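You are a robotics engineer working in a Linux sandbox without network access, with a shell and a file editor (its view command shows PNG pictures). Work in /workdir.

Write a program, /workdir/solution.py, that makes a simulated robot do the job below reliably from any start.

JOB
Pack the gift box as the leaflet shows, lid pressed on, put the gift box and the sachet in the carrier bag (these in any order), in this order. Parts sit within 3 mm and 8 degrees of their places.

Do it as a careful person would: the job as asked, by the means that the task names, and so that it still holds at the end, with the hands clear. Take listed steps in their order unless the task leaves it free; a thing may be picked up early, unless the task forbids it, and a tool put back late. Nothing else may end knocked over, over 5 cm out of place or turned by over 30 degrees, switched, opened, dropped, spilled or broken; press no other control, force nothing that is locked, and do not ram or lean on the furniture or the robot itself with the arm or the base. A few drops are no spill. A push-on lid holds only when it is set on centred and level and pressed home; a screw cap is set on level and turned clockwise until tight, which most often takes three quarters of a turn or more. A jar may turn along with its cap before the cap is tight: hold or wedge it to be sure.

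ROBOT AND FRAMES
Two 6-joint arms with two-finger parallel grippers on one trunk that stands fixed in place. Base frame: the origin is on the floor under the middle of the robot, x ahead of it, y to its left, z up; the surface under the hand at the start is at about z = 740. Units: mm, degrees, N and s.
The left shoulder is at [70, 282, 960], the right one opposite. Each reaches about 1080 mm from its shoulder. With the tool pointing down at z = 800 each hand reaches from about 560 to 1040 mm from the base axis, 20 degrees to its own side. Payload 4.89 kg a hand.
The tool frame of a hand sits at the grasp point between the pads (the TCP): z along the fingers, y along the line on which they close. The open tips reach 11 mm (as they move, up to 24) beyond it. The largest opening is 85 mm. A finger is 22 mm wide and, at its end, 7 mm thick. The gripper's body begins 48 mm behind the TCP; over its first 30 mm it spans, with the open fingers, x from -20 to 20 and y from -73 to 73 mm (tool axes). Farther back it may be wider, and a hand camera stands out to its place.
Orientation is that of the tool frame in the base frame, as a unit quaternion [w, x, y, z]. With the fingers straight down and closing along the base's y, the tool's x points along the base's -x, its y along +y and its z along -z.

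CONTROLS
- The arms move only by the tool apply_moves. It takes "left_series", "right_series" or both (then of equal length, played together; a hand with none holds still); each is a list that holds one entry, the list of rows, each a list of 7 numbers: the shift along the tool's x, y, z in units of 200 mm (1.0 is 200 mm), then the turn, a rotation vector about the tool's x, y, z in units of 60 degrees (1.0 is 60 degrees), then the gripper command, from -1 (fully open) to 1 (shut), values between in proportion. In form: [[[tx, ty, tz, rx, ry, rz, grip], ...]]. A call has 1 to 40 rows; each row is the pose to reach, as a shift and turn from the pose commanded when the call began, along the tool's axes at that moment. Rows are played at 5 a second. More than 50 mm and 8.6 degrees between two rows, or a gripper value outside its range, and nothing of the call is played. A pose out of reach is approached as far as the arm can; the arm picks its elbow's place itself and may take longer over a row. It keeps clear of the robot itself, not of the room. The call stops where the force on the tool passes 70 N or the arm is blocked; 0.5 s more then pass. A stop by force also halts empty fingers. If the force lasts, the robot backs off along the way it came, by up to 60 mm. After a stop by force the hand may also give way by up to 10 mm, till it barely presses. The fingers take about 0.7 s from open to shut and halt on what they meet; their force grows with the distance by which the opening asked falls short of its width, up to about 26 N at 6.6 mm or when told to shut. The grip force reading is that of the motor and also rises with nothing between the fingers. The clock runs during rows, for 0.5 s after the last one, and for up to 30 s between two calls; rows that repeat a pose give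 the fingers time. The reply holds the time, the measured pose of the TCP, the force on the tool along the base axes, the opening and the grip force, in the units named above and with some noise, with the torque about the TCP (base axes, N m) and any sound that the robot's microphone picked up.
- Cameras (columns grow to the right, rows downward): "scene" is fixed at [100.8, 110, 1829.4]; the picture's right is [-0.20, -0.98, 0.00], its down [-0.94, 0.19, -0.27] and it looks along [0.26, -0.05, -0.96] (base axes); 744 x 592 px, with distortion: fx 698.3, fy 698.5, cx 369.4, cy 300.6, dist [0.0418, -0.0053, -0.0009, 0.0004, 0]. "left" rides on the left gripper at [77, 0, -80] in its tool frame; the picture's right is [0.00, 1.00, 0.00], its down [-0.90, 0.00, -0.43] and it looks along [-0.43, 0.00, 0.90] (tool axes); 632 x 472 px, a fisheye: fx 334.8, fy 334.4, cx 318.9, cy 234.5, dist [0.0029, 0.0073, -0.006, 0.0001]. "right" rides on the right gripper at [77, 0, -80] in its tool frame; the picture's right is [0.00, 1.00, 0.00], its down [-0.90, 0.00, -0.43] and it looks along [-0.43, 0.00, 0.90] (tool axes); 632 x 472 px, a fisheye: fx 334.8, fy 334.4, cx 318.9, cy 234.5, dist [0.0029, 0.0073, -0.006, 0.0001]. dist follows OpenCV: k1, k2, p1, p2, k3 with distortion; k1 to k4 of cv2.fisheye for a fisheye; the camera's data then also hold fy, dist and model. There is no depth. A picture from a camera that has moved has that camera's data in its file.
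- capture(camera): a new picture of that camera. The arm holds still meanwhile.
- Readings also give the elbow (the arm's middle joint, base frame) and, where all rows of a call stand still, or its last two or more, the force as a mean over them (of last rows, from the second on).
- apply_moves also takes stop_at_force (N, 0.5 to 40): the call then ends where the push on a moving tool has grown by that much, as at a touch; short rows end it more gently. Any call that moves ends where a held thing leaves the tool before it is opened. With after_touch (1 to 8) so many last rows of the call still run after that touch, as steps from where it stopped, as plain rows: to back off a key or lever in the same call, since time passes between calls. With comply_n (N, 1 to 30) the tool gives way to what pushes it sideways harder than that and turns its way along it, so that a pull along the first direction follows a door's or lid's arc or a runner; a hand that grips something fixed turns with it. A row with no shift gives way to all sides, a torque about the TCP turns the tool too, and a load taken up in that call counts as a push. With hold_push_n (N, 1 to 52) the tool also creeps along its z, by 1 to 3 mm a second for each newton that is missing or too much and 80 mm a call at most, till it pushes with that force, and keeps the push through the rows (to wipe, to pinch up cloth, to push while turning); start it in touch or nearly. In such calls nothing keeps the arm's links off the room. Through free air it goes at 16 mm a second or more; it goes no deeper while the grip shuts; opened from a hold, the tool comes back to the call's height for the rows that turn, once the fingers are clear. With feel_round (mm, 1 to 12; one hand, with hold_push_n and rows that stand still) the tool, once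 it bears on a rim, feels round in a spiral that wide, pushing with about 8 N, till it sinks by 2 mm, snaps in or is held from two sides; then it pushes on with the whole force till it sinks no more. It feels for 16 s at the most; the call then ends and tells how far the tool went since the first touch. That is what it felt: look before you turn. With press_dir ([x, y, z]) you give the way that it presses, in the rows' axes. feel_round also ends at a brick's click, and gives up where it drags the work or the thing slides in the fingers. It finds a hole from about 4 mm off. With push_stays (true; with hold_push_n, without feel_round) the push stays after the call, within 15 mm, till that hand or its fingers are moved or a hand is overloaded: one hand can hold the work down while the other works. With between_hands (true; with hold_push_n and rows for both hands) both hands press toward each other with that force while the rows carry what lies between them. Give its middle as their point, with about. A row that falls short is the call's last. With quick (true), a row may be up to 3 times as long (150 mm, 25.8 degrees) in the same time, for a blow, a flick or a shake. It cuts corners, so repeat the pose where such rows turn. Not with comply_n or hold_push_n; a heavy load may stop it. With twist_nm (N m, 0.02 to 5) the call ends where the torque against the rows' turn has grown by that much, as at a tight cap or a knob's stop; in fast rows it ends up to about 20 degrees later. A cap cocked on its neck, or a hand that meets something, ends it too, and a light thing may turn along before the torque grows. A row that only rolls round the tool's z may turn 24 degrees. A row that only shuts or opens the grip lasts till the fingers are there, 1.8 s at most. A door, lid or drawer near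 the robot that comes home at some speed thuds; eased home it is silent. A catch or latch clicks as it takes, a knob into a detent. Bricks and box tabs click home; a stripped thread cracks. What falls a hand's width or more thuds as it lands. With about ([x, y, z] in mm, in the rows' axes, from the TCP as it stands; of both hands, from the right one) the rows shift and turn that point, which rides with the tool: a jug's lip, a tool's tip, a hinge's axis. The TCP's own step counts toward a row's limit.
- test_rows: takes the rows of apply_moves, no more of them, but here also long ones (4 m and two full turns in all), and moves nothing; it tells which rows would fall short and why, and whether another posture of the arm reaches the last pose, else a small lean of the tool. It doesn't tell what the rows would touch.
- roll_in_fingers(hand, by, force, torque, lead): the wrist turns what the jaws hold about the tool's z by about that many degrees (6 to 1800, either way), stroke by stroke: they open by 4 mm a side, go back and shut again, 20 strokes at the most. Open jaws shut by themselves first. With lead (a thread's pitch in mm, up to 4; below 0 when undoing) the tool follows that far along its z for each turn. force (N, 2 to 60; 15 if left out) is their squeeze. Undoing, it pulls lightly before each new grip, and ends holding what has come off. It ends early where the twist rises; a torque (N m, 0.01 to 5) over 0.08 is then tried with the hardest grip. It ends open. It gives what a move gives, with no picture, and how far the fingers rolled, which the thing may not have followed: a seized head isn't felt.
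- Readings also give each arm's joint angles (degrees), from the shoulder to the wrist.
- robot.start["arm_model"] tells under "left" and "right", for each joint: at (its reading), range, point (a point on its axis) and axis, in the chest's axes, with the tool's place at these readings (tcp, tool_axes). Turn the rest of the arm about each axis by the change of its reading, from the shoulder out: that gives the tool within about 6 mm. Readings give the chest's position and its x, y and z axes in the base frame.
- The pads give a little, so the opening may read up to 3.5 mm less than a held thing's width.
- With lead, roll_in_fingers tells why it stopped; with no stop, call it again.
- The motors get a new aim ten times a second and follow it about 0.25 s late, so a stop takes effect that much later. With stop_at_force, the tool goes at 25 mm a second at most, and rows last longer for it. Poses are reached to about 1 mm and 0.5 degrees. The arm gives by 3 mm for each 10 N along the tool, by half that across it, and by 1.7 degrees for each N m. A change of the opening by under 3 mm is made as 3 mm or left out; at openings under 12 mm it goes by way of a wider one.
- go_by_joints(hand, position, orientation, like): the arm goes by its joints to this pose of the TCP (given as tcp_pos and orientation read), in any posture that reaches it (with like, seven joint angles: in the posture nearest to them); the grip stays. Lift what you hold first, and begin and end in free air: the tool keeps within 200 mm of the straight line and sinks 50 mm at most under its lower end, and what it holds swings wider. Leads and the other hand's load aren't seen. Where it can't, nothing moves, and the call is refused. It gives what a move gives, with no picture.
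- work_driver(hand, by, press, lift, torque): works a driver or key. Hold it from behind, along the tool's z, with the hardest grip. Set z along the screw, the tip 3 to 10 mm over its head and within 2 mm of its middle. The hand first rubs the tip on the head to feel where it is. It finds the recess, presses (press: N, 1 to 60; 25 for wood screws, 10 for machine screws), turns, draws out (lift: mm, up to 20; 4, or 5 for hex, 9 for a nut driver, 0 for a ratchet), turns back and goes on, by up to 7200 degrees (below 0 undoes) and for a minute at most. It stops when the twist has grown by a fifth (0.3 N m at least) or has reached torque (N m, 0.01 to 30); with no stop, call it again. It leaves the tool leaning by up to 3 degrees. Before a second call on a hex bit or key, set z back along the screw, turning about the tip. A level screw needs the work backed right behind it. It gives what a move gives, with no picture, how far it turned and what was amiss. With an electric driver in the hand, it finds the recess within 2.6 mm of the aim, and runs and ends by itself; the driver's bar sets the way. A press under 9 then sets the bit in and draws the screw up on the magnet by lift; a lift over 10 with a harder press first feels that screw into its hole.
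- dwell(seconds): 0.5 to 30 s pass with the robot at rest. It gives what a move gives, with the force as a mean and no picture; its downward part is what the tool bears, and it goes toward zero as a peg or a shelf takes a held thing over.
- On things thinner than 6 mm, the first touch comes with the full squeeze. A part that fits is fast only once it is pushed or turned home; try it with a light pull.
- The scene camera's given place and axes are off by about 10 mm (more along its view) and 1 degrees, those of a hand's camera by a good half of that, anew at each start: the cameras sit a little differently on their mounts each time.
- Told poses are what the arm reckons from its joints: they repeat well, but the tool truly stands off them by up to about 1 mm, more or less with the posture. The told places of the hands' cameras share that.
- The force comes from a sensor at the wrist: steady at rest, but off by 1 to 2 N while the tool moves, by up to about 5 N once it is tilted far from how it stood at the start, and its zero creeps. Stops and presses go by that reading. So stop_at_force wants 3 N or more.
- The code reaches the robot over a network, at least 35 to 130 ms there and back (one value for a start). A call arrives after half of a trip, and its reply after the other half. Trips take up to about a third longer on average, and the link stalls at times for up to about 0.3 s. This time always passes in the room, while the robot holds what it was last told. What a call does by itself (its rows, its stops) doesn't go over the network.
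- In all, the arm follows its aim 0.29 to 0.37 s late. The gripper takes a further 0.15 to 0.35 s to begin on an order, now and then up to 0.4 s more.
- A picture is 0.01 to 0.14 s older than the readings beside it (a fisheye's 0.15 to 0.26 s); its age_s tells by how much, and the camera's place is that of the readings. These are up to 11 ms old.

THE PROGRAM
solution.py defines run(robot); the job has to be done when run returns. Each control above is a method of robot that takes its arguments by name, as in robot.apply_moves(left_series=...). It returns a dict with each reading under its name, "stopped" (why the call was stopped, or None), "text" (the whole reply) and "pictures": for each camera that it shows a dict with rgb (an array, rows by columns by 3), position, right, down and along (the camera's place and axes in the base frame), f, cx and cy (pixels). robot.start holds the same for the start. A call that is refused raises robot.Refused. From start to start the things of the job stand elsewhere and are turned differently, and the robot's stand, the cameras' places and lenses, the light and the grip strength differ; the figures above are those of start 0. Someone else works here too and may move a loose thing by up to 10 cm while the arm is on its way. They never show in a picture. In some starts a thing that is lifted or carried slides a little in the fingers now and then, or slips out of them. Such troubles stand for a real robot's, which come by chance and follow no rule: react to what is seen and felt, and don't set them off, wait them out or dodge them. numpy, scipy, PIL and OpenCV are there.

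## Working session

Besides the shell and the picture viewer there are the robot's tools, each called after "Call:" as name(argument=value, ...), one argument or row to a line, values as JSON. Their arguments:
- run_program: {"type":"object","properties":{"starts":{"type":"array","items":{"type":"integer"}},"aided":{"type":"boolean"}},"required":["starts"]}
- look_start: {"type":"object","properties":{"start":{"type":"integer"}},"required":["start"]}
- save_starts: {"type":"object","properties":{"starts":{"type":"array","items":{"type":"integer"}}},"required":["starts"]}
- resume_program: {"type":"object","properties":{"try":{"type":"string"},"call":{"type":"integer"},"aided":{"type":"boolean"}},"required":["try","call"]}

Start 0 reads:
clock: 0.0
left_tcp_pos: [463.0, 315.7, 1198.6]
left_orientation: [0.0, 0.0, 1.0, 0.001]
left_ft_force: [0.0, 0.0, 0.0]
left_ft_torque: [0.0, 0.0, 0.0]
left_opening: 85.1
left_gripper_force: 0.1
left_joint angles: [-4.2, -12.5, 0.0, 92.9, 80.3, 90.1, -4.2]
left_elbow: [-32.1, 405.9, 1375.0]
right_tcp_pos: [377.2, -91.2, 1258.5]
right_orientation: [0.0, 0.0, 1.0, 0.0]
right_ft_force: [0.0, 0.0, 0.0]
right_ft_torque: [0.0, 0.0, 0.0]
right_opening: 85.1
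right_gripper_force: 0.0
right_joint angles: [29.0, -5.1, 0.0, 77.6, 72.6, 90.0, 28.9]
right_elbow: [23.9, -432.0, 1382.9]
chest position: [0.1, 0.1, 959.9]
chest axes: [[1.0, 0.0, 0.0], [0.0, 1.0, 0.0], [0.0, 0.0, 1.0]]
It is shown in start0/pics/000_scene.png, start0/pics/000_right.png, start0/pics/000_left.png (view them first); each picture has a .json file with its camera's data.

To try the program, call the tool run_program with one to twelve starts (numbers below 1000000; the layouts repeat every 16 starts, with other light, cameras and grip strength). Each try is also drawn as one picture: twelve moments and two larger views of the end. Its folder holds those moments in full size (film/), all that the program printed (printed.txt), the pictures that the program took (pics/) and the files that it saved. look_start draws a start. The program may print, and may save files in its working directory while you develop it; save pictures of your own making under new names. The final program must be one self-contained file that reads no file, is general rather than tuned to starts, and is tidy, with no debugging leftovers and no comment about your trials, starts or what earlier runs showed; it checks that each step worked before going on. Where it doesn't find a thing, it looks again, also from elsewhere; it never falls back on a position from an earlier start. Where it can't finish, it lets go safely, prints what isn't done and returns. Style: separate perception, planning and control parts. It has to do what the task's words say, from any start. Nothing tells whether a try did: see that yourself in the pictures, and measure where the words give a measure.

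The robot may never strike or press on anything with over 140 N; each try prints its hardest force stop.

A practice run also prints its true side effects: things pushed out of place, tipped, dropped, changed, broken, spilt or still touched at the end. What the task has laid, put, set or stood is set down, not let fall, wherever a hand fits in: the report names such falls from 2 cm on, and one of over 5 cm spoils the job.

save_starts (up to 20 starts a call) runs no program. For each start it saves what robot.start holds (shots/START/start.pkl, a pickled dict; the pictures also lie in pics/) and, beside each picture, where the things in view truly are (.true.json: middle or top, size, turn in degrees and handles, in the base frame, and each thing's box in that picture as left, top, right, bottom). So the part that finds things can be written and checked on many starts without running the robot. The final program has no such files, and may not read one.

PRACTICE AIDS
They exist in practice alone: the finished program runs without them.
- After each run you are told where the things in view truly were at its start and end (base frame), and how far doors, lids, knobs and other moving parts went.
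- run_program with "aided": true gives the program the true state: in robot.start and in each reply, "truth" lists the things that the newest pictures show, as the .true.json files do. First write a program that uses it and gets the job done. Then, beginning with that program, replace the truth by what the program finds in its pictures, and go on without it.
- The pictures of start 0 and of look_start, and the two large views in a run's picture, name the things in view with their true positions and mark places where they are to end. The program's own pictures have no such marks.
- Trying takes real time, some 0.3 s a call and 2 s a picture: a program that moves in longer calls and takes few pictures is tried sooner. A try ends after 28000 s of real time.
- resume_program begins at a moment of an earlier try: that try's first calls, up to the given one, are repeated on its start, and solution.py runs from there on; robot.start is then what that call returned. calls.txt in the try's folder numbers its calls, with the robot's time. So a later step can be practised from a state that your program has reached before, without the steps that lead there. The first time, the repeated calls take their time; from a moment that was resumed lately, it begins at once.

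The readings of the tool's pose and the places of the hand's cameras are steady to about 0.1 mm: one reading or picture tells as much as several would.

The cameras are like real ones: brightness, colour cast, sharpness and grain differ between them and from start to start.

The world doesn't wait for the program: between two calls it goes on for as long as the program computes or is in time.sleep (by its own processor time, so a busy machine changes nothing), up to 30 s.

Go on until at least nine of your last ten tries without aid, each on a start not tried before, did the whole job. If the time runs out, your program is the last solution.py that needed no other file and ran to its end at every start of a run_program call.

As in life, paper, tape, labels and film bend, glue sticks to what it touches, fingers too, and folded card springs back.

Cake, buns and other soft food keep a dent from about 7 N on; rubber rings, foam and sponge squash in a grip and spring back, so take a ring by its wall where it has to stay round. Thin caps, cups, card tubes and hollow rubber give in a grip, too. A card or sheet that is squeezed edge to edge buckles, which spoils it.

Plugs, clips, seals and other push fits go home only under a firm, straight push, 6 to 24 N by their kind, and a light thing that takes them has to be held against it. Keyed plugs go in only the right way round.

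```bash
cd /workdir; ls -laR . | head -50; cat start0/pics/*.json; nproc; free -g; python3 -c "import cv2, scipy, numpy; print(cv2.__version__, scipy.__version__, numpy.__version__)"; pip list 2>/dev/null
```

```text
.:
total 16
drwxr-xr-x  4 agent agent 4096 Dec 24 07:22 .
drwxr-xr-x 22 root  root  4096 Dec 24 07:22 ..
drwxr-xr-x  2 agent agent 4096 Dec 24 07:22 pics
drwxr-xr-x  3 agent agent 4096 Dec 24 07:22 start0

./pics:
total 8
drwxr-xr-x 2 agent agent 4096 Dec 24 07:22 .
drwxr-xr-x 4 agent agent 4096 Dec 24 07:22 ..

./start0:
total 12
drwxr-xr-x 3 agent agent 4096 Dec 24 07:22 .
drwxr-xr-x 4 agent agent 4096 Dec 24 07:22 ..
drwxr-xr-x 2 agent agent 4096 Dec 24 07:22 pics

./start0/pics:
total 1384
drwxr-xr-x 2 agent agent   4096 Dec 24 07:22 .
drwxr-xr-x 3 agent agent   4096 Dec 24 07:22 ..
-rw-r--r-- 1 agent agent    267 Jan  1  1970 000_left.json
-rw-r--r-- 1 agent agent 388255 Jan  1  1970 000_left.png
-rw-r--r-- 1 agent agent    268 Jan  1  1970 000_right.json
-rw-r--r-- 1 agent agent 352791 Jan  1  1970 000_right.png
-rw-r--r-- 1 agent agent    273 Jan  1  1970 000_scene.json
-rw-r--r-- 1 agent agent 649524 Jan  1  1970 000_scene.png
{"position": [385.8, 315.2, 1278.3], "right": [-0.0021, 1.0, 0.0017], "down": [0.9026, 0.0011, 0.4306], "along": [0.4306, 0.0025, -0.9026], "f": 334.8, "cx": 318.9, "cy": 234.5, "fy": 334.4, "dist": [0.0029, 0.0073, -0.006, 0.0001], "model": "fisheye", "age_s": 0.19}{"position": [299.0, -91.5, 1338.5], "right": [-0.0021, 1.0, 0.0009], "down": [0.9026, 0.0015, 0.4305], "along": [0.4305, 0.0017, -0.9026], "f": 334.8, "cx": 318.9, "cy": 234.5, "fy": 334.4, "dist": [0.0029, 0.0073, -0.006, 0.0001], "model": "fisheye", "age_s": 0.235}{"position": [100.8, 110.0, 1829.4], "right": [-0.1973, -0.9803, 0.0], "down": [-0.9441, 0.19, -0.2695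], "along": [0.2642, -0.0532, -0.963], "f": 698.3, "cx": 369.4, "cy": 300.6, "fy": 698.5, "dist": [0.0418, -0.0053, -0.0009, 0.0004, 0], "model": "radial", "age_s": 0.119}2
               total        used        free      shared  buff/cache   available
Mem:               3           0           3           0           0           3
Swap:              0           0           0
4.12.0 1.16.1 2.3.5
```

View /workdir/start0/pics/000_scene.png

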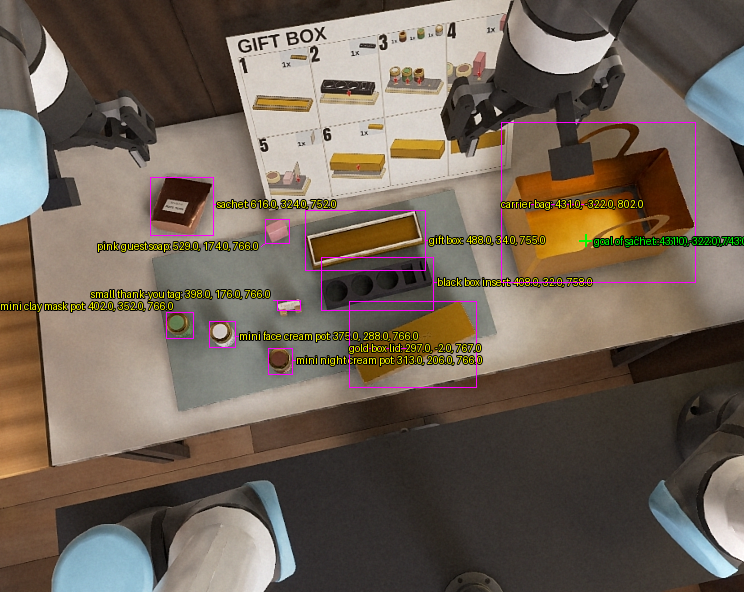

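View /workdir/start0/pics/000_right.png

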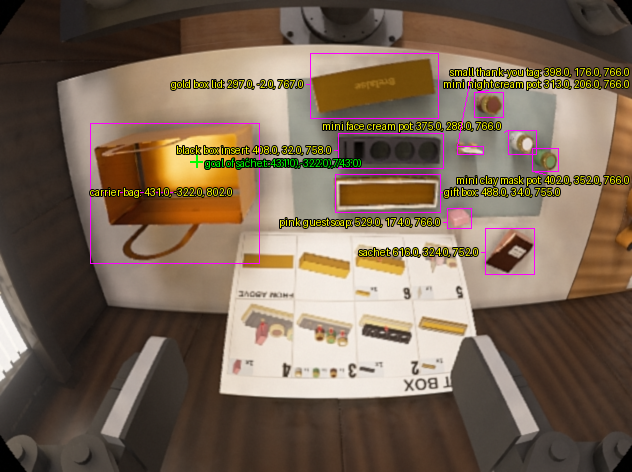

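View /workdir/start0/pics/000_left.png

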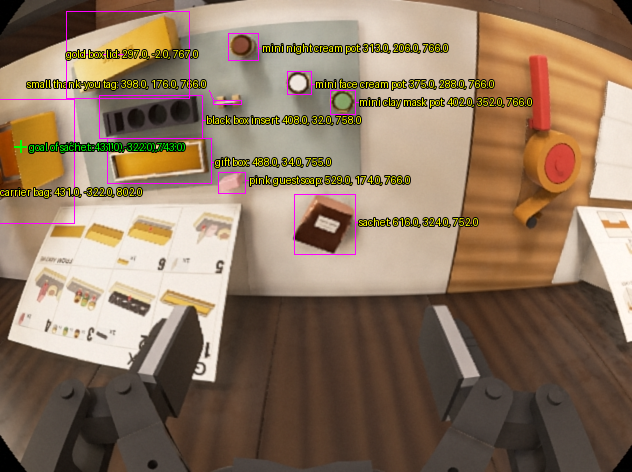

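Call:
save_starts(
  starts=[0,1,2,3,4,5,6,7,8,9,10,11,12,13,14,15],
)

```text
shots/0: start.pkl, pics/000_scene.true.json, pics/000_right.true.json, pics/000_left.true.json
shots/1: start.pkl, pics/000_scene.true.json, pics/000_right.true.json, pics/000_left.true.json
shots/2: start.pkl, pics/000_scene.true.json, pics/000_right.true.json, pics/000_left.true.json
shots/3: start.pkl, pics/000_scene.true.json, pics/000_right.true.json, pics/000_left.true.json
shots/4: start.pkl, pics/000_scene.true.json, pics/000_right.true.json, pics/000_left.true.json
shots/5: start.pkl, pics/000_scene.true.json, pics/000_right.true.json, pics/000_left.true.json
shots/6: start.pkl, pics/000_scene.true.json, pics/000_right.true.json, pics/000_left.true.json
shots/7: start.pkl, pics/000_scene.true.json, pics/000_right.true.json, pics/000_left.true.json
shots/8: start.pkl, pics/000_scene.true.json, pics/000_right.true.json, pics/000_left.true.json
shots/9: start.pkl, pics/000_scene.true.json, pics/000_right.true.json, pics/000_left.true.json
shots/10: start.pkl, pics/000_scene.true.json, pics/000_right.true.json, pics/000_left.true.json
shots/11: start.pkl, pics/000_scene.true.json, pics/000_right.true.json, pics/000_left.true.json
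shots/12: start.pkl, pics/000_scene.true.json, pics/000_right.true.json, pics/000_left.true.json
shots/13: start.pkl, pics/000_scene.true.json, pics/000_right.true.json, pics/000_left.true.json
shots/14: start.pkl, pics/000_scene.true.json, pics/000_right.true.json, pics/000_left.true.json
shots/15: start.pkl, pics/000_scene.true.json, pics/000_right.true.json, pics/000_left.true.json
```

```bash
cd /workdir; ls shots/0 shots/0/pics; cat shots/0/pics/000_scene.true.json; echo; python3 -c "
import pickle
d=pickle.load(open('shots/0/start.pkl','rb'))
for k,v in d.items():
    if k=='pictures':
        for c,p in v.items():
            print(c,{a:(b.shape if a=='rgb' else b) for a,b in p.items()})
    else: print(k,repr(v)[:3000])
"
```

```text
shots/0:
pics
start.pkl

shots/0/pics:
000_left.json
000_left.png
000_left.true.json
000_right.json
000_right.png
000_right.true.json
000_scene.json
000_scene.png
000_scene.true.json
{"time_s": 0.0, "things": [{"name": "gift box", "centre": [488.0, 34.0, 755.0], "size": [190.0, 58.0, 18.0], "yaw": -88.0, "tilt": 0, "foot_top_z": [746.0, 764.0], "box": [305, 210, 425, 270]}, {"name": "black box insert", "centre": [408.0, 32.0, 758.0], "size": [176.0, 44.0, 24.0], "yaw": -88.0, "tilt": 0, "foot_top_z": [746.0, 770.0], "box": [321, 257, 433, 310]}, {"name": "mini face cream pot", "centre": [375.0, 288.0, 766.0], "size": [34.0, 34.0, 40.0], "yaw": 140.0, "tilt": 0, "foot_top_z": [746.0, 786.0], "box": [209, 321, 235, 347]}, {"name": "mini clay mask pot", "centre": [402.0, 352.0, 766.0], "size": [34.0, 34.0, 40.0], "yaw": -93.0, "tilt": 0, "foot_top_z": [746.0, 786.0], "box": [166, 312, 193, 338]}, {"name": "mini night cream pot", "centre": [313.0, 206.0, 766.0], "size": [34.0, 34.0, 40.0], "yaw": 148.0, "tilt": 0, "foot_top_z": [746.0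, 786.0], "box": [268, 348, 292, 374]}, {"name": "pink guest soap", "centre": [529.0, 174.0, 766.0], "size": [16.0, 32.0, 40.0], "yaw": -165.0, "tilt": 0, "foot_top_z": [746.0, 786.0], "box": [265, 219, 289, 243]}, {"name": "small thank-you tag", "centre": [398.0, 176.0, 766.0], "size": [34.0, 2.0, 40.0], "yaw": -88.0, "tilt": 0, "foot_top_z": [746.0, 786.0], "box": [277, 300, 300, 310]}, {"name": "gold box lid", "centre": [297.0, -2.0, 767.0], "size": [190.0, 58.0, 41.0], "yaw": -78.0, "tilt": 0, "foot_top_z": [746.0, 787.0], "box": [349, 301, 476, 387]}, {"name": "carrier bag", "centre": [431.0, -322.0, 802.0], "corners": [[496.0, -440.0, 740.0], [496.0, -205.0, 740.0], [366.0, -204.0, 803.0], [366.0, -439.0, 740.0]], "top_z": 972.0, "box": [501, 122, 695, 282]}, {"name": "sachet", "centre": [616.0, 324.0, 752.0], "size": [82.0, 34.0, 95.0], "yaw": -113.0, "tilt": 99, "foot_top_z": [727.0, 778.0], "box": [150, 177, 213, 235]}]}
stopped None
text 'clock: 0.0\nleft_tcp_pos: [463.0, 315.7, 1198.6]\nleft_orientation: [0.0, 0.0, 1.0, 0.001]\nleft_ft_force: [0.0, 0.0, 0.0]\nleft_ft_torque: [0.0, 0.0, 0.0]\nleft_opening: 85.1\nleft_gripper_force: 0.1\nleft_joint angles: [-4.2, -12.5, 0.0, 92.9, 80.3, 90.1, -4.2]\nleft_elbow: [-32.1, 405.9, 1375.0]\nright_tcp_pos: [377.2, -91.2, 1258.5]\nright_orientation: [0.0, 0.0, 1.0, 0.0]\nright_ft_force: [0.0, 0.0, 0.0]\nright_ft_torque: [0.0, 0.0, 0.0]\nright_opening: 85.1\nright_gripper_force: 0.0\nright_joint angles: [29.0, -5.1, 0.0, 77.6, 72.6, 90.0, 28.9]\nright_elbow: [23.9, -432.0, 1382.9]\nchest position: [0.1, 0.1, 959.9]\nchest axes: [[1.0, 0.0, 0.0], [0.0, 1.0, 0.0], [0.0, 0.0, 1.0]]'
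clock 0.0
left_tcp_pos [463.0, 315.7, 1198.6]
left_orientation [0.0, 0.0, 1.0, 0.001]
left_ft_force [0.0, 0.0, 0.0]
left_ft_torque [0.0, 0.0, 0.0]
left_opening 85.1
left_gripper_force 0.1
left_joint angles [-4.2, -12.5, 0.0, 92.9, 80.3, 90.1, -4.2]
left_elbow [-32.1, 405.9, 1375.0]
right_tcp_pos [377.2, -91.2, 1258.5]
right_orientation [0.0, 0.0, 1.0, 0.0]
right_ft_force [0.0, 0.0, 0.0]
right_ft_torque [0.0, 0.0, 0.0]
right_opening 85.1
right_gripper_force 0.0
right_joint angles [29.0, -5.1, 0.0, 77.6, 72.6, 90.0, 28.9]
right_elbow [23.9, -432.0, 1382.9]
chest position [0.1, 0.1, 959.9]
chest axes [[1.0, 0.0, 0.0], [0.0, 1.0, 0.0], [0.0, 0.0, 1.0]]
scene {'position': array([ 100.8,  110. , 1829.4]), 'right': array([-0.1973, -0.9803,  0.    ]), 'down': array([-0.9441,  0.19  , -0.2695]), 'along': array([ 0.2642, -0.0532, -0.963 ]), 'f': 698.3, 'cx': 369.4, 'cy': 300.6, 'fy': 698.5, 'dist': array([ 0.0418, -0.0053, -0.0009,  0.0004,  0.    ]), 'model': 'radial', 'age_s': 0.119, 'rgb': (592, 744, 3)}
right {'position': array([ 299. ,  -91.5, 1338.5]), 'right': array([-2.1e-03,  1.0e+00,  9.0e-04]), 'down': array([0.9026, 0.0015, 0.4305]), 'along': array([ 0.4305,  0.0017, -0.9026]), 'f': 334.8, 'cx': 318.9, 'cy': 234.5, 'fy': 334.4, 'dist': array([ 0.0029,  0.0073, -0.006 ,  0.0001]), 'model': 'fisheye', 'age_s': 0.235, 'rgb': (472, 632, 3)}
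left {'position': array([ 385.8,  315.2, 1278.3]), 'right': array([-0.0021,  1.    ,  0.0017]), 'down': array([0.9026, 0.0011, 0.4306]), 'along': array([ 0.4306,  0.0025, -0.9026]), 'f': 334.8, 'cx': 318.9, 'cy': 234.5, 'fy': 334.4, 'dist': array([ 0.0029,  0.0073, -0.006 ,  0.0001]), 'model': 'fisheye', 'age_s': 0.19, 'rgb': (472, 632, 3)}
arm_model {'left': {'at': [-4.25, -12.54, 0.0, 92.88, 80.34, 90.07, -4.25], 'range': [[-170.0, 170.0], [-95.0, 112.0], [0.0, 0.0], [2.0, 164.0], [-66.0, 273.0], [-170.0, 170.0], [-175.0, 175.0]], 'point': [[60.0, 420.0, 0.0], [70.2, 282.4, 0.0], [70.2, 282.4, 0.0], [-31.5, 406.2, 414.9], [353.9, 434.8, 480.6], [363.3, 308.1, 480.6], [463.0, 315.7, 380.6]], 'axis': [[0.0, 0.0, -1.0], [-0.074, 0.9973, 0.0], [0.0, 0.0, 0.0], [-0.074, 0.9973, 0.0], [0.074, -0.9973, 0.0], [0.9973, 0.074, 0.0001], [0.0, -0.0012, 1.0]], 'slides': [False, False, False, False, False, False, False], 'tcp': [463.0, 315.8, 238.6], 'tool_axes': [[-1.0, 0.0, 0.0], [0.0, 1.0, 0.0012], [0.0, 0.0012, -1.0]]}, 'right': {'at': [28.95, -5.05, 0.0, 77.63, 72.57, 89.97, 28.95], 'range': [[-170.0, 170.0], [-95.0, 112.0], [0.0, 0.0], [2.0, 164.0], [-66.0, 273.0], [-170.0, 170.0], [-175.0, 175.0]], 'point': [[60.0, -420.0, 0.0], [-6.8, -299.2, 0.0], [-6.8, -299.2, 0.0], [23.9, -432.0, 423.3], [351.1, -250.9, 540.8], [289.6, -139.8, 540.8], [377.1, -91.4, 440.7]], 'axis': [[0.0, 0.0, 1.0], [-0.4841, 0.875, 0.0], [0.0, 0.0, 0.0], [-0.4841, 0.875, 0.0], [0.4841, -0.875, 0.0], [-0.875, -0.4841, 0.0001], [-0.0003, 0.0003, -1.0]], 'slides': [False, False, False, False, False, False, False], 'tcp': [377.1, -91.3, 298.7], 'tool_axes': [[-1.0, -0.0001, 0.0003], [-0.0001, 1.0, 0.0003], [-0.0003, 0.0003, -1.0]]}}
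```

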